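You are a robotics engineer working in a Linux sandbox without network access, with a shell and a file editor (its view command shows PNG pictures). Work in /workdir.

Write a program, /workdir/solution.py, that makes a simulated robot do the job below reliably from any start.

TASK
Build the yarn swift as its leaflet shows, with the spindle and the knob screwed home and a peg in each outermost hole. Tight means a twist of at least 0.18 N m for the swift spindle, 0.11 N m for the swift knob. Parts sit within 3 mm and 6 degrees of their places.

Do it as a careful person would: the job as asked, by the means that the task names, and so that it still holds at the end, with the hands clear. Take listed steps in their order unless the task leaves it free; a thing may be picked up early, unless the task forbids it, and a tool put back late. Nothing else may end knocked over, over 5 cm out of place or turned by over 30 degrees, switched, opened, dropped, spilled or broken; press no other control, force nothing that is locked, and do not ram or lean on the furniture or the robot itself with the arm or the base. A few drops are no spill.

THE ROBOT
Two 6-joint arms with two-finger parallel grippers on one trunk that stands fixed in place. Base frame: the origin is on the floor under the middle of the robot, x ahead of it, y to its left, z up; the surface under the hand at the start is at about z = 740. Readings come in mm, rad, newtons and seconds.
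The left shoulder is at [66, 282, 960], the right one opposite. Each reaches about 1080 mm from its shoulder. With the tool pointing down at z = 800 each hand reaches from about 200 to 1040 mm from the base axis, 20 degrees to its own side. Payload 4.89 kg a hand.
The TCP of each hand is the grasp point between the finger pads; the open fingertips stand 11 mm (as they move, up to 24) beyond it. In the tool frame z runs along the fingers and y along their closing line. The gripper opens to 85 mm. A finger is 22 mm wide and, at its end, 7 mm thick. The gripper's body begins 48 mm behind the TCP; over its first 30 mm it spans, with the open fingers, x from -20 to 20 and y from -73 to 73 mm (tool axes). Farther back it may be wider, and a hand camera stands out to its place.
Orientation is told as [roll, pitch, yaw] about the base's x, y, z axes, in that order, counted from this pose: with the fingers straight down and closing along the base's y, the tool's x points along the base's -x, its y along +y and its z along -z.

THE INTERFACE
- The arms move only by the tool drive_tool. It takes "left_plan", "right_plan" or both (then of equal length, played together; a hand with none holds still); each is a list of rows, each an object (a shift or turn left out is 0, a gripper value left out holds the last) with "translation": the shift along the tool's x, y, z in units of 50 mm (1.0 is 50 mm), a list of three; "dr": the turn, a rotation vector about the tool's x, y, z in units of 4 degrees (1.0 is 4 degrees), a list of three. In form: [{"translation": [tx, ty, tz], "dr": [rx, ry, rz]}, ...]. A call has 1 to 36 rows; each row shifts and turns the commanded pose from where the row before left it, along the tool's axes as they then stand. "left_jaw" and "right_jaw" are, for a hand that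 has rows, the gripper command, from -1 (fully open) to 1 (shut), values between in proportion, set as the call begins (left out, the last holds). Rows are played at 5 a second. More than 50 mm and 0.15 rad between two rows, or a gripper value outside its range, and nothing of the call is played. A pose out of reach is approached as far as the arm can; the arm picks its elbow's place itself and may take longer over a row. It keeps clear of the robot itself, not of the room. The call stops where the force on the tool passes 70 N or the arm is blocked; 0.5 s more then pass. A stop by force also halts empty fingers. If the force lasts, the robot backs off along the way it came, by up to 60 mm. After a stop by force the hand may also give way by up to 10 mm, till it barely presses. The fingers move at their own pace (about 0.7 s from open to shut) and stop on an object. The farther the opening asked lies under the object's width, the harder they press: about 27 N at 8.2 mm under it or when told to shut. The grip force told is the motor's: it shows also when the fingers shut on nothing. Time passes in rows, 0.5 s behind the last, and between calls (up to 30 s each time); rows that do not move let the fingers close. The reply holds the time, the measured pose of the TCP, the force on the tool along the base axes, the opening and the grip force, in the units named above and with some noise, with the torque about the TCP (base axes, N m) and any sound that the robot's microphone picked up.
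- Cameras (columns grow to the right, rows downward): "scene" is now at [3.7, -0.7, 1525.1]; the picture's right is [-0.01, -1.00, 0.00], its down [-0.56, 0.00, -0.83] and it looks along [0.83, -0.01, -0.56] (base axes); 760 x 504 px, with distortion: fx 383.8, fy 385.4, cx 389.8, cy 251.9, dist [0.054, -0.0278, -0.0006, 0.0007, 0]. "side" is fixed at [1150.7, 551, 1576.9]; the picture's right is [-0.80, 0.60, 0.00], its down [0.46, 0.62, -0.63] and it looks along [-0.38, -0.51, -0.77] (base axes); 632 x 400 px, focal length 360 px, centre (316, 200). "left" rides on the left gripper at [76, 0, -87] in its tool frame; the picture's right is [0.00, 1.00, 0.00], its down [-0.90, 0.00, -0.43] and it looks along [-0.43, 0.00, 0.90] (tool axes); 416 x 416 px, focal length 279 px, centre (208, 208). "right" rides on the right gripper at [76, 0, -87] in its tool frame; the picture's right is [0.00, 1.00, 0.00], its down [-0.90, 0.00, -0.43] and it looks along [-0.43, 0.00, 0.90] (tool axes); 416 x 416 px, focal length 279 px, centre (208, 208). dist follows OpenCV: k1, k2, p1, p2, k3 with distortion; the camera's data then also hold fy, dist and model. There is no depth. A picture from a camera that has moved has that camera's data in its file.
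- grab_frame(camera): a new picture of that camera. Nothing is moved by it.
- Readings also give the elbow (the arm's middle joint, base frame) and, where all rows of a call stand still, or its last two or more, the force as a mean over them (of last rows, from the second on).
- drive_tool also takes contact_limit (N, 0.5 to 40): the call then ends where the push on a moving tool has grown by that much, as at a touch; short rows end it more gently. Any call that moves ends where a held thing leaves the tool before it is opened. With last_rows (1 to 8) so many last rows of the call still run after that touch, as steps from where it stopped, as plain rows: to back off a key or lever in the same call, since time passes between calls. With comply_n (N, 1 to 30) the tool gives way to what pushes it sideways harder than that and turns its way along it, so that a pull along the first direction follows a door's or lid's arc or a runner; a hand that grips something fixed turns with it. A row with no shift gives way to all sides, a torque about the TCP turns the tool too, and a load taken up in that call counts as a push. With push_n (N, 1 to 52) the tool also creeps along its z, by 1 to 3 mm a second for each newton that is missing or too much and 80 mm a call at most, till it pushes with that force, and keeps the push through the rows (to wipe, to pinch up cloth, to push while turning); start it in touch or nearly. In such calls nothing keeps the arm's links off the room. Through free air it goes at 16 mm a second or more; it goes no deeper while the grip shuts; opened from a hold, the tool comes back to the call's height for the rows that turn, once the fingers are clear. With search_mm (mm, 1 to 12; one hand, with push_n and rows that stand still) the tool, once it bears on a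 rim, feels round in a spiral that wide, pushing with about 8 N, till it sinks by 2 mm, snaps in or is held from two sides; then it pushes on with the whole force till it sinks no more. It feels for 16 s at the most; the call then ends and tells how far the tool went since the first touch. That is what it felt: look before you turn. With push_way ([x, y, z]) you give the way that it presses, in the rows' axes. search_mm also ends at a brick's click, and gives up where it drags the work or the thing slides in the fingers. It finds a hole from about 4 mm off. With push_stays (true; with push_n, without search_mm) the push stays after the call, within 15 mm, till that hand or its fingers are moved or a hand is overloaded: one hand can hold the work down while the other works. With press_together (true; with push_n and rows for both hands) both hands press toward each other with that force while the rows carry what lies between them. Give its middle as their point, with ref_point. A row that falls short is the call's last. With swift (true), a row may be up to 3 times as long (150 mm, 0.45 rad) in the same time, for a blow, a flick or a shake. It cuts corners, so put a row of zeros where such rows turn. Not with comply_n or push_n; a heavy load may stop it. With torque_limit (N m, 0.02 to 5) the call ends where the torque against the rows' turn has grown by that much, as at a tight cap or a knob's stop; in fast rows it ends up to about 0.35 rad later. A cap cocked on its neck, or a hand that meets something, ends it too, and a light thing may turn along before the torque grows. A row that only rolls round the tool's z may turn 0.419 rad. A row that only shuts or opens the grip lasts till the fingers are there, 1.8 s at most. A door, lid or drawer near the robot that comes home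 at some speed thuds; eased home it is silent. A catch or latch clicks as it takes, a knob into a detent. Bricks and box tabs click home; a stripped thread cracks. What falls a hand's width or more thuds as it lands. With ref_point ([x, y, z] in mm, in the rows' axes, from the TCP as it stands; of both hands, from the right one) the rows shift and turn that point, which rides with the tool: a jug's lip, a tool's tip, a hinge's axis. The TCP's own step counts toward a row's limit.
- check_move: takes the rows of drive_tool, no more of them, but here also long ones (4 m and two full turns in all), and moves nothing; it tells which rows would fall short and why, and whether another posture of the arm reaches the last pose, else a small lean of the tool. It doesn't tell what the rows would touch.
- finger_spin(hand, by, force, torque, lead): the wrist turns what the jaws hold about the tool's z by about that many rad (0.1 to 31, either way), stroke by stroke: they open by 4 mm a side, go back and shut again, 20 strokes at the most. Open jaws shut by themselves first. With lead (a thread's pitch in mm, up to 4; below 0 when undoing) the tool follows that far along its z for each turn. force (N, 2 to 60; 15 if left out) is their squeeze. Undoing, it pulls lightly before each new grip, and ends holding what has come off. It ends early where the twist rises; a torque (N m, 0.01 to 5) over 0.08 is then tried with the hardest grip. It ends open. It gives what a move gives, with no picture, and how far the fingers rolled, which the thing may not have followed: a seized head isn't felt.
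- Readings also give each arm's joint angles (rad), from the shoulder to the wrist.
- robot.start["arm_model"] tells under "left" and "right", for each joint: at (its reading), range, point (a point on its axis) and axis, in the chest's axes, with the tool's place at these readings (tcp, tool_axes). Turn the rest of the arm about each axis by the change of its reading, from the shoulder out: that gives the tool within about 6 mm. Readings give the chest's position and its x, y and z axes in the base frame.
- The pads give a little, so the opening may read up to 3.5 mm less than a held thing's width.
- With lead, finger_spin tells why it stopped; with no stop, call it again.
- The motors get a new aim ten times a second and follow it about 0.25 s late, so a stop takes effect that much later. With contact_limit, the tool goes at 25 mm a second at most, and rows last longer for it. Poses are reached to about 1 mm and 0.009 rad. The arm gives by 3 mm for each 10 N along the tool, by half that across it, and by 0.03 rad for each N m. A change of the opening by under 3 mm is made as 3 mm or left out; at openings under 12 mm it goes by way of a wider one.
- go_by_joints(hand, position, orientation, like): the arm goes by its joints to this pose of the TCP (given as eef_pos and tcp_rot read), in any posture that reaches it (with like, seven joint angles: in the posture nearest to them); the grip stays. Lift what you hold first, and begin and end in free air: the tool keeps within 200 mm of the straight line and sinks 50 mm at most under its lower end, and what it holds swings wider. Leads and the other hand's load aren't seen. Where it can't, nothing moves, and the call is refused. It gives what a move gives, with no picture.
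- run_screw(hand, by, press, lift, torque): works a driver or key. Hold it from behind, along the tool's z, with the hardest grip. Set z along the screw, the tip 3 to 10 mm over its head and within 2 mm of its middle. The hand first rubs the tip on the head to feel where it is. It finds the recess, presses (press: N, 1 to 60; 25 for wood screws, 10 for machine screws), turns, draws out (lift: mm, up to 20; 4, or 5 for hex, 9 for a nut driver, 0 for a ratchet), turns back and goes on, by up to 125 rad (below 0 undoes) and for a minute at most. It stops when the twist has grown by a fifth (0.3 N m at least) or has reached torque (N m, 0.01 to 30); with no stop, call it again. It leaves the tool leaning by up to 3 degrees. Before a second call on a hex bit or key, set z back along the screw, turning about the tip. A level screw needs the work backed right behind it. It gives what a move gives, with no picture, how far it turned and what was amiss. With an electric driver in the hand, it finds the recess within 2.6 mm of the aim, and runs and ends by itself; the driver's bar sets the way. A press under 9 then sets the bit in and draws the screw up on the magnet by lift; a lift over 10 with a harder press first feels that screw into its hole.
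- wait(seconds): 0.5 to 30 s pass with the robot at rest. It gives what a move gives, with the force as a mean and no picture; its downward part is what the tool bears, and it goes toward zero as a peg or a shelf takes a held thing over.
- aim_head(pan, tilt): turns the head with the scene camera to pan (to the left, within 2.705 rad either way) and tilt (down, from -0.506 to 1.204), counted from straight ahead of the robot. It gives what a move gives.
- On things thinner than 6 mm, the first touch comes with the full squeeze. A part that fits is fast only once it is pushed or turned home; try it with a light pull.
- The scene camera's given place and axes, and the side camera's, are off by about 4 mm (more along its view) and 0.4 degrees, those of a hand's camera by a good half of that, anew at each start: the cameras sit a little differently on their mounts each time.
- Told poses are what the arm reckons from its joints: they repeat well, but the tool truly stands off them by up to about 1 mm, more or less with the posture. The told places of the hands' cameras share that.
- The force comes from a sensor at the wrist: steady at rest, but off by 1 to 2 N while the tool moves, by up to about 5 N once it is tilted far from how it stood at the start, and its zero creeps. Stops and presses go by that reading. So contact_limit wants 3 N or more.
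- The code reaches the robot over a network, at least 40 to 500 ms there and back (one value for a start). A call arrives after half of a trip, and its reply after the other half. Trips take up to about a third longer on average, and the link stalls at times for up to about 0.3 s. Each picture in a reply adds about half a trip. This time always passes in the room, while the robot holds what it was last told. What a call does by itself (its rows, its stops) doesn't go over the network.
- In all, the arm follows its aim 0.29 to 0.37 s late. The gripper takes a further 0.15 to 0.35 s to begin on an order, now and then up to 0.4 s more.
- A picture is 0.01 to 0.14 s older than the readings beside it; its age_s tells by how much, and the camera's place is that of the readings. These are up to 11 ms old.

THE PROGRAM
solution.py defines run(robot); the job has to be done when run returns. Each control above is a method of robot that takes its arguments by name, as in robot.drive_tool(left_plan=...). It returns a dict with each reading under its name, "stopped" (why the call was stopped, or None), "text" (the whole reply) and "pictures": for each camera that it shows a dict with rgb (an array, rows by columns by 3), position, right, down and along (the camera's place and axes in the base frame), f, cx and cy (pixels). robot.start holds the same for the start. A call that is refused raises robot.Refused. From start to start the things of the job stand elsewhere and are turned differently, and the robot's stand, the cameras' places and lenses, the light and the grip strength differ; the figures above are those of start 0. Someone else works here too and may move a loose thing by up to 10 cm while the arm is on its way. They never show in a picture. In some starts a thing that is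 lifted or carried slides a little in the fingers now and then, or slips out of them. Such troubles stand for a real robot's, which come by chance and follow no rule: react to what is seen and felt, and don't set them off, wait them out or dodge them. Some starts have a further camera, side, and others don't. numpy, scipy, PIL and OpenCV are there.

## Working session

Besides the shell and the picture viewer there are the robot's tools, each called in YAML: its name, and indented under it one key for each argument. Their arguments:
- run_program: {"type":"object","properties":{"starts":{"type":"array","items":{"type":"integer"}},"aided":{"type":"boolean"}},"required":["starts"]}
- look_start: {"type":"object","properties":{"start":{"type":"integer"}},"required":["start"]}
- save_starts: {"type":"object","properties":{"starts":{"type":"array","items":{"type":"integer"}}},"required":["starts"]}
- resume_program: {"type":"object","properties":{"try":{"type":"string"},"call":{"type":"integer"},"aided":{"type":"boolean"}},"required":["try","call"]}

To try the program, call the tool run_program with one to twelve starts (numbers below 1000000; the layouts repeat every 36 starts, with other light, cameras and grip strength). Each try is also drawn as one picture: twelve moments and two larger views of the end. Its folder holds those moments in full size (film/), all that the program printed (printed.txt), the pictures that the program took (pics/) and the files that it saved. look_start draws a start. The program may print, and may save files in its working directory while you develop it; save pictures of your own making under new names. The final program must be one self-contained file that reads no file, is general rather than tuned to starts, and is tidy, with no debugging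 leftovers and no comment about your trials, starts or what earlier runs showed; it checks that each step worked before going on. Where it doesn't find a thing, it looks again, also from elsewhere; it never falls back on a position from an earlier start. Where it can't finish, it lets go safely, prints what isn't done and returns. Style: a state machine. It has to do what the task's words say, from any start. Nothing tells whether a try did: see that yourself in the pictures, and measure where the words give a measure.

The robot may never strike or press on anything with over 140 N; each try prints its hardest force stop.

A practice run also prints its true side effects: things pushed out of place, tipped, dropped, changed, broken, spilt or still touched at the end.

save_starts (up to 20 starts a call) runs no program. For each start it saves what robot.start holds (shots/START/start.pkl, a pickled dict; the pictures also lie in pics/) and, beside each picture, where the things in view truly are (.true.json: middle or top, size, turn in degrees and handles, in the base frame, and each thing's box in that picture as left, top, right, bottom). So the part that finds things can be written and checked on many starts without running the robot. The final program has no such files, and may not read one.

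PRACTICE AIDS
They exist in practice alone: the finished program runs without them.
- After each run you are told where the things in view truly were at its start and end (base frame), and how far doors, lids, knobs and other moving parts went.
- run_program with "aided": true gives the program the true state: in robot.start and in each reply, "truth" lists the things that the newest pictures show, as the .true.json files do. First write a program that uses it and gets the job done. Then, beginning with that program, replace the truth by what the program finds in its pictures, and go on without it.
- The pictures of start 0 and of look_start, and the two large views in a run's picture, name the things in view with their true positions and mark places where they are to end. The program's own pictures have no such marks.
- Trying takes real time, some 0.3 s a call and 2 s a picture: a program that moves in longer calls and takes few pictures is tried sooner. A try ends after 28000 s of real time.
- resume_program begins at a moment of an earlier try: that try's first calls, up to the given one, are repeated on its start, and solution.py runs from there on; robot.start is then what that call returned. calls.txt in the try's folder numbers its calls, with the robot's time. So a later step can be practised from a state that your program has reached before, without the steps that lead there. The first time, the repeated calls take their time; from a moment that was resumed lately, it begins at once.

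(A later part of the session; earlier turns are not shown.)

```bash
cd /workdir; cat src/h_job.py; cat src/b_parts.py
```

```text
# --------------------------------------------------------------------------
# The job, as a state machine
# --------------------------------------------------------------------------

class State(Enum):
    """The value of each state says what is still to do in it."""
    SURVEY = "find the parts"
    CHOOSE_SITE = "choose a place on the board"
    FOOT = "lay down the swift foot"
    CROSS_FOOT = "lay the cross foot into it"
    SPINDLE = "stand the spindle in the feet"
    TIGHTEN_SPINDLE = "screw the spindle home"
    LOWER_WASHER = "put on the lower washer"
    LOWER_ARM = "put on the lower arm"
    UPPER_ARM = "put on the upper arm"
    UPPER_WASHER = "put on the upper washer"
    KNOB = "start the knob on the spindle"
    TIGHTEN_KNOB = "screw the knob home"
    PEGS = "stand a peg in each outermost hole"
    INSPECT = "check the swift"
    DONE = "nothing"


MAX_SETBACKS = 7  # in one state
# Heights over the swift foot's middle: as the part stands on its thread, and screwed home.
SPINDLE_HEIGHTS, KNOB_HEIGHTS = (44.5, 38.5), (90.0, 83.0)
SPINDLE_TORQUE, KNOB_TORQUE = 0.27, 0.17


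class Job(Worker):
    def __init__(self, robot):
        super().__init__(robot)
        self.state_of = {}  # in which each built part was put in
        self.calibrated, self.cocked = [], False
        self.state, self.setbacks = State.SURVEY, Counter()

    def run(self):
        while self.state is not State.DONE:
            try:
                self.state = getattr(self, "do_" + self.state.name.lower())()
            except (Setback, self.robot.Refused) as setback:
                if not self.recover(setback):
                    return self.give_up()
        print("The yarn swift is built.")

    # The states. Each returns the next one, or raises a Setback.

    def do_survey(self):
        scene = self.scene
        for hand in self.hands:
            self.park(hand)
        self.robot.aim_head(pan=0.1 * (-1) ** self.setbacks[self.state] * self.setbacks[self.state], tilt=0.75)
        picture = self.robot.grab_frame(camera="scene")["pictures"]["scene"]
        if find_board(scene.board, View(picture, Camera(), scene.board)) < 0.3:
            raise Setback("the board is not to be seen")
        scene.leaflet.pose, views = scene.board.pose, []
        for hand in self.hands:
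            own = self.overview(hand)
            if hand not in self.calibrated:
                self.calibrate(hand, own)
                self.calibrated.append(hand)
            views += own
        fit([scene.board], views, (), RESTING)
        scene.leaflet.pose = scene.board.pose
        views = self.survey(views)
        tell_feet_apart(scene.foot, scene.cross_foot, views, self.others(scene.foot, scene.cross_foot))
        find_holder(scene.holder, scene.pegs, views, self.others())
        return State.CHOOSE_SITE

    def do_choose_site(self):
        self.scene.choose_site()
        return State.FOOT

    def do_foot(self):
        scene, foot = self.scene, self.scene.foot
        self.clear_site(foot)
        move = self.fetch(foot, Seat(None, scene.site))
        self.put_down(move.hand, move.goal)
        self.locate(foot)
        if foot.axis[2] < 0.999 or norm(foot.position - scene.site[:3, 3]) > 15:
            raise Setback("the swift foot does not lie flat in its place")
        self.record(foot)
        return State.CROSS_FOOT

    def do_cross_foot(self):
        scene = self.scene
        if norm(scene.foot.position - scene.site[:3, 3]) > 25:
            scene.built.clear()
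            self.survey()
            return State.CHOOSE_SITE
        self.clear_site(scene.cross_foot)
        self.install(scene.cross_foot, Seat(scene.foot, CROSSWISE, entry=18, drop=3, sway=NOTCH_SWAY))
        return State.SPINDLE

    def do_spindle(self):
        self.install(self.scene.spindle, self.on_axis(SPINDLE_HEIGHTS[0], entry=9))
        return State.TIGHTEN_SPINDLE

    def do_tighten_spindle(self):
        self.tighten(self.scene.spindle, SPINDLE_HEIGHTS, depth=24, lead=1.0, torque=SPINDLE_TORQUE)
        return State.LOWER_WASHER

    def do_lower_washer(self):
        self.install(self.nearest(self.scene.washers), self.on_axis(43, entry=44))
        return State.LOWER_ARM

    def do_lower_arm(self):
        arm = max(self.loose_of(self.scene.arms), key=lambda part: part.axis[2])
        self.install(arm, self.on_axis(55, entry=36))
        return State.UPPER_ARM

    def do_upper_arm(self):
        self.align_arms()
        lower = next(arm for arm in self.scene.arms if arm in self.scene.built)
        self.install(self.nearest(self.scene.arms), Seat(lower, CROSSWISE, entry=28, drop=3))
        return State.UPPER_WASHER

    def do_upper_washer(self):
        self.install(self.nearest(self.scene.washers), self.on_axis(67, entry=20))
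        return State.KNOB

    def do_knob(self):
        self.align_arms()
        self.install(self.scene.knob, self.on_axis(KNOB_HEIGHTS[0], entry=4))
        return State.TIGHTEN_KNOB

    def do_tighten_knob(self):
        self.tighten(self.scene.knob, KNOB_HEIGHTS, depth=6, lead=1.25, torque=KNOB_TORQUE)
        return State.PEGS

    def do_pegs(self):
        self.align_arms()
        self.install(*self.next_peg())
        if self.loose_of(self.scene.pegs):
            self.setbacks[State.PEGS] = 0
            return State.PEGS
        return State.INSPECT

    def do_inspect(self):
        self.refit_swift(self.look_at(self.scene.built[4], 3))
        self.align_arms()
        views = [view for hand in self.hands for view in self.overview(hand)]
        self.refit_swift(views)
        state = self.check_built(views)
        for hand in self.hands:
            self.park(hand)
        return state or State.DONE

    # What the states have in common

    def on_axis(self, height, entry):
        return Seat(self.scene.foot, pose(UP * height), entry)

    def loose_of(self, parts):
        return [part for part in parts if part not in self.scene.built]

    def nearest(self, parts):
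        """Of these, the loose part that the growing swift would hem in first."""
        return min(self.loose_of(parts), key=self.scene.room_for_swift)

    def clear_site(self, but):
        for _ in range(8):
            if not self.scene.in_the_way(but):
                return
            part = self.scene.in_the_way(but)[0]
            self.locate(part)
            self.put_aside(part)
        raise Setback("the place for the swift does not come clear")

    def record(self, part):
        self.scene.built.append(part)
        self.state_of[part] = self.state

    def next_peg(self):
        """The next peg and its hole. Opposite holes follow each other, to keep the arms level."""
        holes = [Seat(arm, face_up(arm.axis) @ pose((end * PEG_RADIUS, 0, 43.5)), entry=14, give=13, sway=PEG_SWAY)
                 for arm in self.scene.arms for end in (1, -1)]
        pegs = self.loose_of(self.scene.pegs)
        taken = [peg.position for peg in self.scene.pegs if peg not in pegs]
        holes = [hole for hole in holes if all(norm(hole.pose[:3, 3] - place) > 30 for place in taken)]
        for peg, hole in itertools.product(pegs, holes):
            if norm(peg.position - hole.pose[:3, 3]) < 20:
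                return peg, hole
        holes = sorted(holes, key=lambda hole: sum(other.carrier is hole.carrier for other in holes))

        def effort(peg, hole):
            return min(sum(max(norm(place[:2] - [60, 420 * side]) - 800, 0) ** 2
                           for place in (peg.position, hole.pose[:3, 3])) for side in (1, -1))

        return min(itertools.permutations(pegs), key=lambda order: sum(map(effort, order, holes)))[0], holes[0]

    def places_aside(self, part, upper):
        """Where the part may be put aside, with its axis as near to upper as it can rest: [(pose, cost)].

        A bar that lies on its side is put on its edge, so that it tips over the right way.
        """
        shape, flat = part.shape, face_up(upper)[:3, :3]
        if shape.is_bar:
            rolls = (0,) if abs(part.axis[2]) > abs(part.pose[2, 1]) else (48, -48)
            ways = [turn(UP * yaw * DEG) @ turn(AHEAD * roll * DEG) @ flat
                    for yaw in range(0, 180, 30) for roll in rolls]
        elif shape is WASHER or shape is KNOB and upper[2] > 0.7:
            ways = [np.eye(3)]
        else:
            ways = [turn(UP * yaw * DEG) @ turn(LEFT * np.pi / 2) for yaw in range(0, 360, 45)]
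        return [place for way in ways for place in self.scene.free_places(part, way)]

    def direct_move(self, part, seat):
        """The move that brings the part into its seat, or None. The knob is turned at once, so it is held straight."""
        grips = [grip for grip in grips_on(part) if not (part.shape is KNOB and grip.lean)]
        return self.planner.move(part, seat.goals(part.shape), seat.entry + 25, grips)

    def way_on(self, part, at, seat):
        """The cost of the next move towards the seat, were the part put aside at this pose."""
        here, part.pose = part.pose, at
        if part.shape is KNOB and at[2, 2] < 0.5:
            move = self.planner.move(part, goals_at(KNOB, self.places_aside(part, UP)), CARRY_HEIGHT, grips_on(part))
        else:
            move = self.direct_move(part, seat)
        part.pose = here
        return move.cost if move else 12.0

    def move_aside(self, part, seat):
        """The move that puts the part down at a free spot, or None; with a seat, so that the way on is easy."""
        on_side = part.shape.is_bar and abs(part.axis[2]) < abs(part.pose[2, 1])
        uppers = (UP, AHEAD) if part.shape is KNOB else [seat.pose[:3, 2] if seat and on_side else part.axis]
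        for upper in uppers:
            places = self.places_aside(part, upper)
            if seat and not on_side:
                places = [(at, cost + self.way_on(part, at, seat)) for at, cost in places]
            for grips in (grips_on(part), end_grips(part)):
                move = self.planner.move(part, goals_at(part.shape, places), CARRY_HEIGHT, grips)
                if move:
                    return move
        return None

    def put_aside(self, part, seat=None, depth=0):
        """Puts the part aside; or moves what keeps the fingers from it; or slides it to where they have room."""
        hindrance, room = self.planner.hindrance(part)
        move = self.move_aside(part, seat) if room > -1 or depth else None
        if move:
            self.pick(move)
            self.put_down(move.hand, move.goal)
        elif self.swing_arms_from(part):
            self.put_aside(part, seat, depth)
            self.align_arms()
        elif room < 30 and depth < 2:
            self.locate(hindrance)
            self.put_aside(hindrance, None, depth + 1)
        elif not self.shove(part):
            raise Setback(f"the fingers cannot get at the {part.name}")

    def fetch(self, part, seat):
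        """Picks the part up by a grip that fits its seat, first moving whatever stands against that."""
        for attempt in range(5):
            self.locate(part)
            free = self.planner.hindrance(part)[1] > -1
            move = self.direct_move(part, seat) if free else None
            if move and move.cost < 6 + 4 * attempt:
                self.pick(move)
                return move
            moves = None
            if free and part.shape.is_bar and part.axis @ seat.pose[:3, 2] < -0.7:
                moves = self.planner.handover(part, goals_at(part.shape, self.places_aside(part, seat.pose[:3, 2])))
            if moves:
                self.turn_over(*moves)
            else:
                self.put_aside(part, seat)
        raise Setback(f"no grip was found for the {part.name}")

    def install(self, part, seat):
        """Brings a part into its seat, unless it is there already, and sees that it sits."""
        part.seat = seat
        if norm(part.position - seat.pose[:3, 3]) > 12 or not self.is_seated(part):
            move = self.fetch(part, seat)
            self.set_in(move.hand, seat, move.goal)
            if part.shape is KNOB:
                move.hand.spin(2 * np.pi, 1.25, KNOB_TORQUE)
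                self.withdraw(move.hand, APPROACH)
            else:
                self.release(move.hand)
            if not self.is_seated(part):
                raise Setback(f"the {part.name} does not sit right", part)
        self.record(part)

    def is_seated(self, part):
        seat = part.seat
        before, part.pose = part.pose, seat.pose
        views = self.look_at(part)
        self.refit_swift(views)
        height = self.height_in_seat(part, seat, views)
        threaded = part.shape in (KNOB, SPINDLE)
        seated = height is not None and (-9 if threaded else -4) < height < (2 if part.shape.is_bar else 3.5)
        part.pose = moved(seat.pose, UP * height * threaded) if seated else before
        return seated

    def tighten(self, part, heights, **thread):
        """Screws a part down till the twist is reached, and sees that it has gone all the way."""
        undo, self.cocked = self.cocked, False
        tight = self.screw(part, undo=undo, **thread)
        seat = self.on_axis(heights[1], entry=heights[0] - heights[1])
        views = self.look_at(part, 3)
        self.refit_swift(views)
        height = self.height_in_seat(part, seat, views)
        if height is None:
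            raise Setback(f"the {part.name} does not stand straight")
        if height > 3 or not tight:
            part.pose, self.cocked = moved(seat.pose, UP * height), tight
            raise Setback(f"the {part.name} is not screwed home")
        part.pose, part.seat = seat.pose, seat

    def align_arms(self):
        """Turns the arms back over the feet where they have swung away."""
        self.turn_arms(bearing(self.scene.foot.pose[:3, 0]), np.pi, 2 * DEG)

    def swing_arms_from(self, part):
        """Turns the arms so that a part near them lies midway between two; tells whether that was needed."""
        offset = part.position - self.scene.foot.position
        near = norm(offset) < 280 and any(arm in self.scene.built for arm in self.scene.arms)
        return near and self.turn_arms(bearing(offset) + np.pi / 4, np.pi / 2, 10 * DEG)

    def turn_arms(self, goal, period, tolerance):
        """Turns the built arms to a bearing, give or take a period; tells whether they had to be turned."""
        scene = self.scene
        arms = [part for part in scene.built if part.shape is ARM]
        for attempt in range(6):
            error = wrap(goal - bearing(arms[0].pose[:3, 0]), period)
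            if abs(error) < tolerance:
                return attempt > 0
            change = turned(np.eye(4), turn(UP * np.clip(error, -0.5, 0.5)), arms[0].position)
            hand, tool = self.planner.turning(arms, change)
            self.travel(hand, backed(tool, APPROACH), 46.0)
            if hand.drive(tool, step=4, contact_limit=6):
                self.withdraw(hand, APPROACH)
                raise Setback("the fingers met something on their way to the arm")
            hand.set_gap(24.0)
            hand.drive(*(turned(tool, turn(turn_vector(change[:3, :3]) * share), arms[0].position)
                         for share in (0.25, 0.5, 0.75, 1)), step=4)
            hand.set_gap(44.0)
            self.withdraw(hand, APPROACH)
            for part in scene.built:
                if part.shape in (ARM, PEG):
                    part.pose = change @ part.pose
            self.refit_swift(self.look_at(arms[0]))
        raise Setback("the arms do not stay where they are turned")

    def check_built(self, views):
        """Takes the parts that have left their seats off the list; returns the state that puts them back."""
        scene = self.scene
        for part in scene.built[:0:-1]:
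            covered = part.shape is not PEG and part is not scene.built[-1]
            if covered or self.refit(Part(part.name, part.shape, part.pose), views, part) > GOOD_FIT:
                continue
            if not self.is_seated(part):
                scene.built.remove(part)
                part.pose = None
                self.survey()
                return self.check_built(views) or self.state_of[part]
        return None

    # When things go wrong

    def make_safe(self):
        """Frees the feet, puts down whatever is held, and parks the hands."""
        self.free_feet()
        for hand in self.hands:
            if hand.held:
                self.lift(hand)
                part = hand.held
                goals = goals_at(part.shape, self.places_aside(part, part.axis) + [(hand.origin, 4.0)])
                cost, goal = self.planner.delivery(hand, part, Grip(hand.grip, hand.gap, 0, 0), goals, CARRY_HEIGHT, 0)
                if np.isfinite(cost):
                    self.put_down(hand, goal)
                else:
                    self.lower(hand, TABLE_TOP, 4.0)
                    self.release(hand)
            elif not hand.is_parked and hand.tool[2, 3] < 930:
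                self.withdraw(hand, 30)
        for hand in self.hands:
            self.park(hand)

    def recover(self, setback):
        """Gets the hands clear and looks at everything afresh; tells whether to go on."""
        while True:
            print(f"Setback while trying to {self.state.value}: {setback}")
            self.setbacks[self.state] += 1
            if self.setbacks[self.state] > MAX_SETBACKS:
                return False
            try:
                if getattr(setback, "part", None) in self.scene.loose():
                    setback.part.pose = None
                self.make_safe()
                if self.state is not State.SURVEY:
                    self.state = self.check_built(self.survey()) or self.state
                return True
            except (Setback, self.robot.Refused) as further:
                setback = further

    def give_up(self):
        try:
            self.make_safe()
        except (Setback, self.robot.Refused) as setback:
            print(f"The hands could not be parked: {setback}")
        states = list(State)
        print("Not done: " + "; ".join(state.value for state in states[states.index(self.state):-1]) + ".")


def run(robot):
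    Job(robot).run()
# --------------------------------------------------------------------------
# The parts
# --------------------------------------------------------------------------

TABLE_TOP = 740.0
BOARD_SIZE = np.array([360.0, 760.0, 9.0])
BOARD_TOP = TABLE_TOP + BOARD_SIZE[2]
PEG_RADIUS = 155.0
HOLDER_FLOOR = 8.0  # how high the pegs stand in their holder


class Shape:
    """Convex bodies with their colours, and rims as (middle, outward z, diameter; below 0 for no hole).

    A bar lies along x with its notch towards +z; a round part has its upper end towards +z.
    """

    def __init__(self, bodies, rims=(), size=None, band=None):
        self.bodies, self.rims, self.size, self.band = bodies, rims, size, band
        self.is_bar = size is not None
        self.colour = bodies[0][1]
        self.surface = np.vstack([body.surface() for body, _ in bodies])
        self.radius = norm(self.surface).max()
        self.middle = UP * (np.mean(band[:2]) if band else 0)

    def distance(self, points):
        return np.min([body.distance(points) for body, _ in self.bodies], axis=0)

    def marks(self, eye):
        """What an eye sees within the outline: (kind, points, directions along the edge).

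        An "inner" edge has to show; at a "blank", where the other face has one, none may.
        """
        marks = [("inner" if diameter > 0 else "blank", np.add(middle, ring(abs(diameter) / 2, 0, 10)),
                  np.cross(ring(1, 0, 10), UP) * side)
                 for middle, side, diameter in self.rims if side * unit(eye - middle)[2] > 0.5]
        if self.is_bar and abs(unit(eye)[2]) > 0.5:
            _, width, height = self.size
            points = grid((-width / 2 - 0.3, width / 2 + 0.3), np.linspace(-0.35, 0.35, 10) * width,
                          [np.sign(eye[2]) * height / 2])
            marks.append(("inner" if eye[2] > 0 else "blank", points, -np.sign(points[:, :1]) * LEFT))
        return [(kind, *(np.vstack([mark[i] for mark in marks if mark[0] == kind]) for i in (1, 2)))
                for kind in sorted({mark[0] for mark in marks})]


def bar(length, width, height, colour, bore, other_holes=(), insert=None):
    l, w, h, notch = length / 2, width / 2, height / 2, width / 2 + 0.3
    bodies = [Box((-notch, -w, -h), (notch, w, 0)), Box((-l, -w, -h), (-notch, w, h)), Box((notch, -w, -h), (l, w, h))]
    rims = [((0, 0, 0), 1, insert or bore), ((0, 0, -h), -1, bore)]
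    rims += [((x, 0, side * h), side, 9.6) for x in other_holes for side in (1, -1)]
    return Shape([(body, colour) for body in bodies], rims, size=np.array([length, width, height], float))


SWIFT_FOOT = bar(240, 40, 18, "red", 6.4, insert=12.4)
CROSS_FOOT = bar(240, 40, 18, "red", 6.4)
ARM = bar(340, 30, 16, "pale", 8.6, (-PEG_RADIUS, -125, -95, 95, 125, PEG_RADIUS))
# band: the stretch of a round part that is gripped, as (from, to, diameter)
WASHER = Shape([(Round((-4, 34.8), (-3.4, 36), (3.4, 36), (4, 34.8)), "white")],
               [((0, 0, 4), 1, 8.8), ((0, 0, -4), -1, 8.8)], band=(-3.5, 3.5, 36))
KNOB = Shape([(Round((-7.3, 21.3), (-3, 31.4), (7.8, 31.4), (13.3, 21.5)), "yellow"),
              (Round((-11, 21.3), (-4, 21.3)), "yellow")],
             [((0, 0, -11), -1, 8.0), ((0, 0, 13.3), 1, -8.0)], band=(-3, 7.8, 31.4))
SPINDLE = Shape([(Round((-29.4, 24.5), (-26.4, 29.5), (-2, 29.5), (0.3, 26.5)), "red"),
                 (Round((-44, 4.4), (-43, 5.3), (-29, 5.3)), "steel"),
                 (Round((0, 7.7), (43.5, 7.7), (45, 6)), "steel")], band=(-27, -2, 29.5))
PEG = Shape([(Round((-35.5, 13.4), (25.5, 13.4), (33, 10.7)), "brown"),
             (Round((33, 10.7), (42, 15.3), (48, 14.3), (49.5, 8)), "brown"),
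             (Round((-49.5, 7.6), (-48.5, 8.8), (-35, 8.8)), "brown")], band=(-33, 24, 13.7))
HOLDER = Shape([(Box((-125, -24, -11), (125, 24, 11)), "green")], [((-100, 0, 11), 1, 6.6)])
BOARD = Shape([(Box(-BOARD_SIZE / 2, BOARD_SIZE / 2), "green")])
# The room that the leaflet, which leans back behind the board, may take up.
LEAFLET = Shape([(Box((x, -290, 0), (460, 290, top)), "white")
                 for x, top in ((215, 40), (235, 90), (260, 150), (290, 210), (320, 280))])


class Part:
    def __init__(self, name, shape, at=None):
        self.name, self.shape, self.pose = name, shape, at
        self.misses = []  # the places at which a close look has not found it
        self.seat = None  # the seat to which it was last brought

    @property
    def position(self):
        return self.pose[:3, 3]

    @property
    def axis(self):
        return self.pose[:3, 2]

    @property
    def middle(self):
        """The middle of the stretch that is gripped."""
        return carry(self.pose, self.shape.middle[None])[0]

    @property
    def lengthwise(self):
        return self.pose[:3, 0 if self.shape.is_bar else 2]

    def distance(self, points):
        return self.shape.distance((points - self.position) @ self.pose[:3, :3])


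def clearance(points, radii, parts, limit=60.0):
    """The least room between spheres (..., k, 3) and the table or these parts, up to limit."""
    radii = np.broadcast_to(radii, points.shape[:-1])
    room = np.minimum(points[..., 2] - TABLE_TOP - radii, limit)
    for part in parts:
        corners = carry(part.pose, part.shape.surface)
        reach = (radii + limit)[..., None]
        near = np.all((points > corners.min(0) - reach) & (points < corners.max(0) + reach), -1)
        if near.any():
            room[near] = np.minimum(room[near], part.distance(points[near]) - radii[near])
    return room.min(-1)
```

```bash
cd /workdir; ls runs | tail -30; ls shots | head -100 | tr '\n' ' '; ls shots/200; cat shots/200/pics/*scene*.true.json | head -c 2500; cat dev/plain.py; cat dev/sheet.py
```

```text
037_start320
038_start372
038_start374
038_start376
038_start377
038_start378
038_start379
038_start380
038_start382
038_start383
038_start385
038_start386
038_start388
039_start374
040_start374
041_start374
042_start374
043_start389
043_start390
043_start391
043_start393
043_start394
043_start395
043_start410
043_start420
043_start432
043_start437
043_start442
043_start455
044_start395
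0 1 10 11 12 13 14 15 16 17 18 19 2 20 200 201 202 203 204 205 206 207 208 209 21 210 211 212 213 214 215 216 217 218 219 22 220 221 222 223 224 225 226 227 228 229 23 230 231 232 233 234 235 236 237 238 239 24 240 241 242 243 244 245 246 247 248 249 25 250 251 252 253 254 255 256 257 258 259 26 27 28 29 3 30 31 32 33 34 35 4 5 6 7 8 9 pics
start.pkl
{"time_s": 0.0, "things": [{"name": "swift foot", "centre": [809.0, 93.0, 758.0], "size": [240.0, 40.0, 18.0], "yaw": 95.0, "tilt": 0, "foot_top_z": [749.0, 767.0], "box": [366, 236, 435, 249]}, {"name": "cross foot", "centre": [837.0, -144.0, 758.0], "size": [240.0, 40.0, 18.0], "yaw": 1.0, "tilt": 180, "foot_top_z": [749.0, 767.0], "box": [460, 220, 477, 271]}, {"name": "nylon washer", "centre": [656.0, 101.0, 753.0], "size": [36.0, 36.0, 8.0], "yaw": 30.0, "tilt": 0, "foot_top_z": [749.0, 757.0], "box": [386, 271, 397, 280]}, {"name": "nylon washer", "centre": [907.0, 230.0, 753.0], "size": [36.0, 36.0, 8.0], "yaw": -112.0, "tilt": 0, "foot_top_z": [749.0, 757.0], "box": [363, 219, 373, 226]}, {"name": "swift arm", "centre": [824.0, 366.0, 757.0], "size": [340.0, 30.0, 16.0], "yaw": 1.0, "tilt": 0, "foot_top_z": [749.0, 765.0], "box": [309, 204, 340, 268]}, {"name": "swift arm", "centre": [822.0, 441.0, 757.0], "size": [340.0, 30.0, 16.0], "yaw": 1.0, "tilt": 180, "foot_top_z": [749.0, 765.0], "box": [286, 208, 323, 266]}, {"name": "yarn peg", "centre": [789.0, -225.0, 806.0], "size": [14.0, 14.0, 99.0], "yaw": -89.0, "tilt": 0, "foot_top_z": [757.0, 856.0], "box": [491, 232, 502, 254]}, {"name": "yarn peg", "centre": [839.0, -224.0, 806.0], "size": [14.0, 14.0, 99.0], "yaw": -89.0, "tilt": 0, "foot_top_z": [757.0, 856.0], "box": [490, 222, 500, 244]}, {"name": "yarn peg", "centre": [889.0, -222.0, 806.0], "size": [14.0,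 14.0, 99.0], "yaw": -89.0, "tilt": 0, "foot_top_z": [757.0, 856.0], "box": [488, 213, 498, 235]}, {"name": "yarn peg", "centre": [939.0, -221.0, 806.0], "size": [14.0, 14.0, 99.0], "yaw": -89.0, "tilt": 0, "foot_top_z": [757.0, 856.0], "box": [486, 205, 495, 225]}, {"name": "swift spindle", "centre": [881.0, -69.0, 764.0], "size": [30.0, 30.0, 89.0], "yaw": -67.0, "tilt": 90, "foot_top_z": [749.0, 779.0], "box": [435, 228, 458, 237]}, {"name": "swift knob", "centre": [760.0, 264.0, 760.0], "size": [32.0, 32.0, 22.0], "yaw": 34.0, "tilt": 0, "foot_top_z": [749.0, 771.0], "box": [346, 242, 355, 251]}, {"name": "peg holder", "centre": [839.0, -224.0, 760.0], "size": [48.0, 250.0, 22.0], "yaw": -89.0, "tilt": 0, "foot_top_z": [749.0, 771.0], "box": [480, 219, 504, 274]}, {"name": "yarn swift project board", "centre": [830.0, 111.0, 744.0], "size": [760.0, 360.0, 9.0], "yaw": -89.0, "tilt": 0, "foot_top_z": [740.0, 749.0], "box": [277, 207, 511, 290]}]}"""views of a run that had no hook"""
import sys,json,glob,re,numpy as np,cv2
sys.path.insert(0,'/workdir/dev'); import data,tr,sheet
class Plain:
    def __init__(s,S,run,board=None):
        s.S=S; s.fs=sheet.pics(run); s.cams={c:S.Camera() for c in('left','right')}
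        if board: s.board=S.Part('board',S.BOARD,S.laid(S.BOARD,board[:2],S.turn(S.UP*(board[2]+90)*S.DEG),S.TABLE_TOP))
        else:
            f=[f for f in sorted(glob.glob(f'/workdir/runs/{run}/pics/*scene.png')) if '/000_' not in f][0]
            pic=json.load(open(f[:-3]+'json')); pic['rgb']=cv2.imread(f)[...,::-1]; s.board=S.Scene().board
            S.find_board(s.board,S.View(pic,S.Camera(),s.board))
    def view(s,i,gap=85.,held=None):
        S=s.S; f=s.fs[i]; c=f.split('_')[-1][:-4]
        pic=json.load(open(f[:-3]+'json')); pic['rgb']=cv2.imread(f)[...,::-1]
        h=tr.H(); h.tool=S.pose(pic['position'],np.stack([pic[k] for k in('right','down','along')],1))@S.inverse(S.CAMERA_MOUNT); h.gap=gap; h.held=held
        return S.View(pic,s.cams[c],s.board,h)
    def calibrate(s):
        S=s.S; out=[]
        for c,o,shapes in(('left',0,(S.ARM,S.CROSS_FOOT)),('right',9,(S.CROSS_FOOT,S.ARM))):
            V=[s.view(i) for i in range(o,o+4)]
            for sh in shapes:
                t=S.Part('bar',sh)
                if S.search(t,V,[],s.board)>0.7: break
            t.pose=S.rested(t,s.board); out.append(S.fit([t],[s.view(i) for i in range(o+4,o+9)],(),S.RESTING,(10,8,5,3,2,2),s.cams[c]))
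        return out
    def part(s,shape,xyz,yaw,roll=0):
        S=s.S; return S.Part('p',shape,S.pose(xyz,S.turn(S.UP*yaw*S.DEG)@S.turn(S.AHEAD*roll*S.DEG)))
import sys,glob
from PIL import Image, ImageDraw
def pics(run): return [f for f in sorted(glob.glob(f'/workdir/runs/{run}/pics/*.png'),key=lambda f:int(f.split('/')[-1].split('_')[0])) if not f.split('/')[-1].startswith('000') and 'scene' not in f]
if __name__=='__main__':
    fs=pics(sys.argv[1]); idx=[int(a) for a in sys.argv[2:]]
    W=Image.new('RGB',(416*4,416*((len(idx)+3)//4)))
    for k,i in enumerate(idx):
        im=Image.open(fs[i]).convert('RGB'); ImageDraw.Draw(im).text((4,4),f"{i} {fs[i].split('/')[-1]}",fill=(255,0,255)); W.paste(im,(k%4*416,k//4*416))
    W.save('/workdir/view/m.png')
```

```bash
cd /workdir; cat src/d_pictures.py
```

```text
# --------------------------------------------------------------------------
# Pictures, and fitting the parts' models to them
# --------------------------------------------------------------------------

# Each colour is a streak from one (ln R/G, ln B/G) to another, counted from the board's
# green, with a width and a range of brightness as a multiple of the board's.
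COLOURS = {
    "green": ((-0.08, 0.02), (0.02, -0.08), 0.07, (0.0, 9.0)),
    "white": ((0.13, 0.07), (0.24, -0.03), 0.07, (0.7, 9.0)),
    "steel": ((0.16, 0.06), (0.24, 0.00), 0.07, (0.0, 9.0)),
    "pale": ((0.29, -0.16), (0.43, -0.50), 0.075, (0.0, 9.0)),
    "brown": ((0.44, -0.15), (0.60, -0.52), 0.075, (0.0, 1.15)),
    "red": ((0.64, -0.20), (0.84, -0.55), 0.12, (0.0, 9.0)),
    "yellow": ((0.34, -0.80), (0.50, -1.90), 0.16, (0.0, 9.0)),
}
# How far a fit may expect a part to be off: three shifts, then three turns.
FREE = (15, 15, 15, 0.4, 0.4, 0.4)
RESTING = (15, 15, 0.005, 1e-5, 1e-5, 0.4)
FIXED = (0.01, 0.01, 0.01, 1e-4, 1e-4, 1e-4)


def sample(image, pixels):
    """The image's values at (rows, columns, 2) sub-pixel places."""
    return cv2.remap(image, pixels.astype(np.float32), None, cv2.INTER_LINEAR, borderMode=cv2.BORDER_REPLICATE)


class Camera:
    """What is known about a camera beyond its told data."""

    def __init__(self):
        self.correction = np.eye(4)  # its true pose in the frame of its told pose
        self.green, self.brightness = np.array([-0.15, -0.1]), 110.0  # how it sees the board
        self.reddest = np.inf  # what is redder than this is not the board


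class View:
    """One picture. Parts held by the hand that took it are remembered as they then were."""

    def __init__(self, picture, camera, board, hand=None):
        self.camera, self.hand = camera, hand
        self.told = pose(picture["position"], np.stack([picture[k] for k in ("right", "down", "along")], 1))
        self.focal = np.array([picture["f"], picture.get("fy", picture["f"])])
        self.centre = np.array([picture["cx"], picture["cy"]]) - 0.5
        self.rgb = np.asarray(picture["rgb"], np.float32)
        if picture.get("dist") is not None:
            matrix = np.array([[self.focal[0], 0, self.centre[0]], [0, self.focal[1], self.centre[1]], [0, 0, 1]])
            self.rgb = cv2.undistort(self.rgb, matrix, np.array(picture["dist"], float))
        self.clear = np.zeros(self.rgb.shape[:2], np.uint8)
        self.clear[3:-3, 3:-3] = 1
        self.held = Part("held", hand.held.shape, hand.held.pose) if hand and hand.held else None
        if hand:
            self.mask_gripper(hand.tool, hand.gap)
        smooth = cv2.GaussianBlur(self.rgb, (0, 0), 0.7) + 4
        self.chroma = np.log(smooth[..., ::2] / smooth[..., 1:2])
        self.brightness = smooth.mean(-1)
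        self.balance(board)
        self.mend_overexposure(smooth)
        self.maps = {}

    @property
    def pose(self):
        return self.told @ self.camera.correction

    def project(self, points):
        at = self.pose
        local = (points - at[:3, 3]) @ at[:3, :3]
        return local[..., :2] / np.maximum(local[..., 2:], 1) * self.focal + self.centre, local[..., 2]

    def shows(self, points):
        pixels, depth = self.project(points)
        limit = np.array(self.clear.shape[::-1]) - 1
        columns, rows = np.moveaxis(np.clip(np.round(pixels), 0, limit).astype(int), -1, 0)
        return (self.clear[rows, columns] > 0) & (depth > 10)

    def mask_gripper(self, tool, gap):
        spheres = gripper_spheres(gap)
        pixels, depth = self.project(carry(tool, spheres[:, :3]))
        covered = np.zeros_like(self.clear)
        for side in (1, -1):
            finger = (spheres[:, 3] == 0) & (side * spheres[:, 1] >= 0)
            cv2.fillConvexPoly(covered, cv2.convexHull(np.round(pixels[finger]).astype(np.int32)), 1)
        for pixel, distance, radius in zip(pixels, depth, spheres[:, 3]):
            if radius and distance > 2 * radius:
                cv2.circle(covered, tuple(int(c) for c in pixel), int(radius * self.focal[0] / distance), 1, -1)
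        self.clear[cv2.dilate(covered, np.ones((9, 9), np.uint8)) > 0] = 0

    def balance(self, board):
        """Takes the colour cast and the exposure from the bare part of the board."""
        points = carry(board.pose, grid(range(-170, 171, 10), range(-370, 371, 10), [BOARD_SIZE[2] / 2]))
        camera, pixels = self.camera, self.project(points[self.shows(points)])[0][None]
        if pixels.size > 200:
            chroma, brightness = sample(self.chroma, pixels)[0], sample(self.brightness, pixels)[0]
            bare = (chroma[:, 0] < min(np.percentile(chroma[:, 0], 20) + 0.05, camera.reddest)) & (brightness > 35)
            if bare.sum() > 50:
                camera.green, camera.brightness = np.median(chroma[bare], 0), np.median(brightness[bare])
                camera.reddest = camera.green[0] + 0.12
        self.chroma -= camera.green
        self.brightness /= camera.brightness

    def mend_overexposure(self, smooth):
        """Gives wood its colour back where its red, or its red and green, are cut off. White has more blue."""
        red, green, blue = np.moveaxis(smooth, -1, 0)
        bleached = (green > 250) & (blue < min(1.4 * self.camera.brightness, 248))
        wood = (red > 252) & (bleached | (self.chroma[..., 1] < -0.12))
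        self.chroma[wood] = np.clip(self.chroma[wood], (0.3, -np.inf), (np.inf, -0.16))

    def likeness(self, colour):
        """How much each pixel looks like this colour, from 0 to 1."""
        if colour not in self.maps:
            start, end, width, (darkest, brightest) = COLOURS[colour]
            offset, streak = self.chroma - np.float32(start), np.subtract(end, start, dtype=np.float32)
            share = np.clip(offset @ streak / (streak @ streak), 0, 1)
            distance = np.sum((offset - share[..., None] * streak) ** 2, -1) / width ** 2
            lit = np.clip(1 + 4 * np.minimum(self.brightness - darkest, brightest - self.brightness), 0, 1)
            self.maps[colour] = (lit / (1 + distance ** 2)).astype(np.float32)
        return self.maps[colour]

    def unhidden(self, points, parts):
        """Which points are in the picture with none of these parts in front of them."""
        seen = self.shows(points)
        if parts and seen.any():
            steps = np.cumsum(np.linspace(2, 8, 24))
            rays = points[seen, None] + steps[:, None] * unit(self.pose[:3, 3] - points[seen])[:, None]
            seen[seen] = clearance(rays, np.minimum(0.2 * steps - 0.6, 1.5), parts, 1.0) > 0
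        return seen


@dataclass
class Edge:
    """Points along one kind of edge of a part, with their outward normals in a picture.

    slack is the width in pixels of a thin side face, either rim of which may be what shows.
    telling marks the few points that tell a right fit from a nearly right one, such as a bar's ends.
    """
    colour: str
    kind: str
    points: np.ndarray
    normals: np.ndarray
    slack: np.ndarray
    telling: np.ndarray

    def keep(self, chosen):
        self.points, self.normals = self.points[chosen], self.normals[chosen]
        self.slack, self.telling = self.slack[chosen], self.telling[chosen]


def corners_in_front(view, part, body):
    """The body's corners in the part's frame; what reaches behind the camera is cut off."""
    depth = view.project(carry(part.pose, body.corners))[1] - 30
    front, back = np.flatnonzero(depth > 0), np.flatnonzero(depth <= 0)
    cuts = [body.corners[i] + (body.corners[j] - body.corners[i]) * depth[i] / (depth[i] - depth[j])
            for i in front for j in back]
    return np.vstack([body.corners[front], *cuts])


def outline(view, part):
    """The edges of the part as this view sees them."""
    shape, edges, hulls = part.shape, [], []
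    eye = carry(inverse(part.pose), view.pose[None, :3, 3])[0]
    for body, colour in shape.bodies:
        corners = corners_in_front(view, part, body)
        if not len(corners):
            continue
        pixels, depth = view.project(carry(part.pose, corners))
        order = cv2.convexHull(pixels.astype(np.float32), returnPoints=False)[:, 0]
        order = np.append(order, order[0])
        sides = np.diff(pixels[order], axis=0)
        normals = unit(sides[:, ::-1] * [1, -1])
        hulls.append((normals, np.sum(normals * pixels[order[:-1]], -1)))
        lengths = np.append(0, np.cumsum(norm(sides)))
        places = np.arange(1.5, lengths[-1], np.clip(lengths[-1] / 150, 4, 7))
        side = np.searchsorted(lengths, places) - 1
        share = (places - lengths[side]) / np.diff(lengths)[side]
        a, b = order[side], order[side + 1]
        share = share * depth[a] / (share * depth[a] + (1 - share) * depth[b])
        local = corners[a] + share[:, None] * (corners[b] - corners[a])
        points, slack = carry(part.pose, local), np.zeros(len(local))
        if shape.is_bar or shape is WASHER:
            local[:, 2] = np.clip(eye[2], body.corners[:, 2].min(), body.corners[:, 2].max())
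            slack = np.sum((view.project(points)[0] - view.project(carry(part.pose, local))[0]) * normals[side], -1)
        at_end = np.abs(local[:, 0]) > (shape.size[0] / 2 - 0.01 if shape.is_bar else np.inf)
        edges.append(Edge(colour, "outer", points, normals[side], np.where(slack < 7, slack, 0), at_end))
    for index, edge in enumerate(edges):
        for normals, offsets in hulls[:index] + hulls[index + 1:]:
            edge.keep(((view.project(edge.points)[0] + edge.normals) @ normals.T - offsets).max(-1) > 0.3)
    for kind, points, along in shape.marks(eye):
        points, along = carry(part.pose, points), along @ part.pose[:3, :3].T
        normals = unit((view.project(points + along)[0] - view.project(points)[0])[:, ::-1] * [1, -1])
        edges.append(Edge(shape.colour, kind, points, normals, np.zeros(len(points)), np.ones(len(points), bool)))
        edges[-1].keep(view.unhidden(points, [part]))
    return edges


def find_edge(view, edge, reach):
    """Where in the picture each of the edge's points shows, and how plainly (0 to 1)."""
    pixels, normals = view.project(edge.points)[0], edge.normals
    offsets = np.arange(-reach - 3, reach + 4)
    places = pixels[:, None] + offsets[:, None] * normals[:, None]
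    along = normals[:, None, ::-1] * [1, -1]
    rgb = sum(sample(view.rgb, places + shift * along) for shift in (-1, 0, 1)) / 3
    like = sum(sample(view.likeness(edge.colour), places + shift * along) for shift in (-1, 1)) / 2
    inside, outside = (like[:, :-6] + like[:, 1:-5]) / 2, (like[:, 5:-1] + like[:, 6:]) / 2
    contrast = norm(rgb[:, 2:-4] - rgb[:, 4:-2]) / (norm(rgb[:, 2:-4] + rgb[:, 4:-2]) + 60)
    contrast = np.minimum(contrast / 0.08, 1)
    if edge.kind == "blank":
        return pixels, np.clip(0.7 - contrast[:, reach - 2:reach + 3].max(1), 0, 1)
    plain = inside * contrast
    if edge.kind == "outer":
        plain = np.maximum(inside - outside, 0.45 * plain) * (0.5 + 0.5 * contrast)
    rows = np.arange(len(pixels))
    best = np.argmax(plain * np.exp(-0.5 * (offsets[3:-3] / (reach + 0.5)) ** 2), 1)
    window = rgb[rows[:, None], best[:, None] + np.arange(7)]
    slope = np.sum(np.diff(window, axis=1) * unit(window[:, 5] - window[:, 1])[:, None], -1)
    slope = np.maximum(slope - 0.4 * slope[:, 1:5].max(1, keepdims=True), 0) + 1e-6
    offset = offsets[3 + best] + slope @ np.arange(-2.5, 3) / slope.sum(1)
    return pixels + offset[:, None] * normals, plain[rows, best]


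class Match:
    """The edge points of some parts that one view sees, and where it shows them."""

    def __init__(self, view, parts, others, reach):
        self.view, edges = view, []
        if view.held and view.hand.held not in parts:
            others = others + [view.held]
        for part in parts:
            own = outline(view, part)
            if own:
                seen = view.unhidden(np.vstack([edge.points for edge in own]),
                                     [other for other in parts + others if other is not part])
                for edge, chosen in zip(own, np.split(seen, np.cumsum([len(edge.points) for edge in own]))):
                    edge.keep(chosen)
                edges += [edge for edge in own if len(edge.points)]
        self.size = sum(len(edge.points) for edge in edges)
        if edges:
            self.points, self.normals, self.slack, self.telling = (
                np.concatenate([getattr(edge, name) for edge in edges])
                for name in ("points", "normals", "slack", "telling"))
            self.kinds = np.concatenate([[edge.kind] * len(edge.points) for edge in edges])
            self.found, self.plain = map(np.concatenate, zip(*(find_edge(view, edge, reach) for edge in edges)))

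    def errors(self):
        errors = np.sum((self.found - self.view.project(self.points)[0]) * self.normals, -1)
        errors = np.where(errors < -self.slack / 2, errors + self.slack, errors)
        return errors * (self.kinds != "blank")

    def equations(self, middle, scale):
        """Normal equations for a shift and turn of the parts about middle, and of the camera.

        Blur and glare may widen or narrow a whole outline a little, which is allowed for.
        """
        at, errors = self.view.pose, self.errors()
        pixels, depth = self.view.project(self.points)
        local = np.column_stack([self.normals * self.view.focal,
                                 np.sum(self.normals * (self.view.centre - pixels), -1)]) / depth[:, None]
        slopes = local @ at[:3, :3].T
        jacobian = np.column_stack([slopes, np.cross(self.points - middle, slopes), -local,
                                    np.cross(local, (self.points - at[:3, 3]) @ at[:3, :3]), self.kinds == "outer"])
        weights = np.maximum(self.plain - 0.15, 0) / (1 + (errors / scale) ** 2) ** 2
        weights *= 4 * min(1, 40 / self.size) * (self.kinds != "blank") / (1 + np.minimum(self.slack, 2))
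        normal, right = jacobian.T @ (weights[:, None] * jacobian), jacobian.T @ (weights * errors)
        widening = normal[:12, 12] / (normal[12, 12] + 0.4 ** -2)
        return normal[:12, :12] - np.outer(widening, normal[12, :12]), right[:12] - widening * right[12]


def fit(parts, views, others=(), leeway=FREE, reaches=(10, 5, 3, 2), calibrate=None, frame=np.eye(3), least=8):
    """Moves the parts, as one body, onto their edges in the views; returns how well they fit (0 to 1).

    The leeway counts along the axes of frame, and edges are sought within each of the reaches
    (pixels) in turn. With calibrate, that camera's mounting is fitted along with the parts.
    A fit that rests on fewer than least edge points counts for nothing.
    """
    parts, others = list(parts), [other for other in others if other not in parts and other.pose is not None]
    mounting = [2, 2, 5] + [0.005] * 3 if calibrate else [1e-6] * 6
    basis = np.kron(np.eye(4), frame)
    stiffness = basis @ np.diag(np.array([*leeway, *mounting], float) ** -2) @ basis.T
    total = np.zeros(12)
    for reach in reaches:
        matches = [match for match in (Match(view, parts, others, reach) for view in views) if match.size]
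        if sum(match.size for match in matches) < least:
            return 0.0
        for scale in (0.9 * reach, 0.6 * reach, 0.4 * reach):
            middle = parts[0].position
            normal, right = map(sum, zip(*(match.equations(middle, scale) for match in matches)))
            step = np.linalg.solve(normal + stiffness, right - stiffness @ total)
            total += step
            change = moved(turned(np.eye(4), turn(step[3:6]), middle), step[:3])
            for part in parts:
                part.pose = change @ part.pose
            for match in matches:
                match.points = carry(change, match.points)
            if calibrate:
                calibrate.correction = calibrate.correction @ pose(step[6:9], turn(step[9:]))
    support = np.concatenate([np.minimum(match.plain / 0.5, 1) / (1 + (match.errors() / 1.5) ** 4)
                              for match in matches])
    telling = np.concatenate([match.telling for match in matches])
    detail = (support[telling].sum() + 3) / (telling.sum() + 3)
    return float(support[~telling].sum() / ((~telling).sum() + 3) * (0.65 + 0.35 * detail))
```

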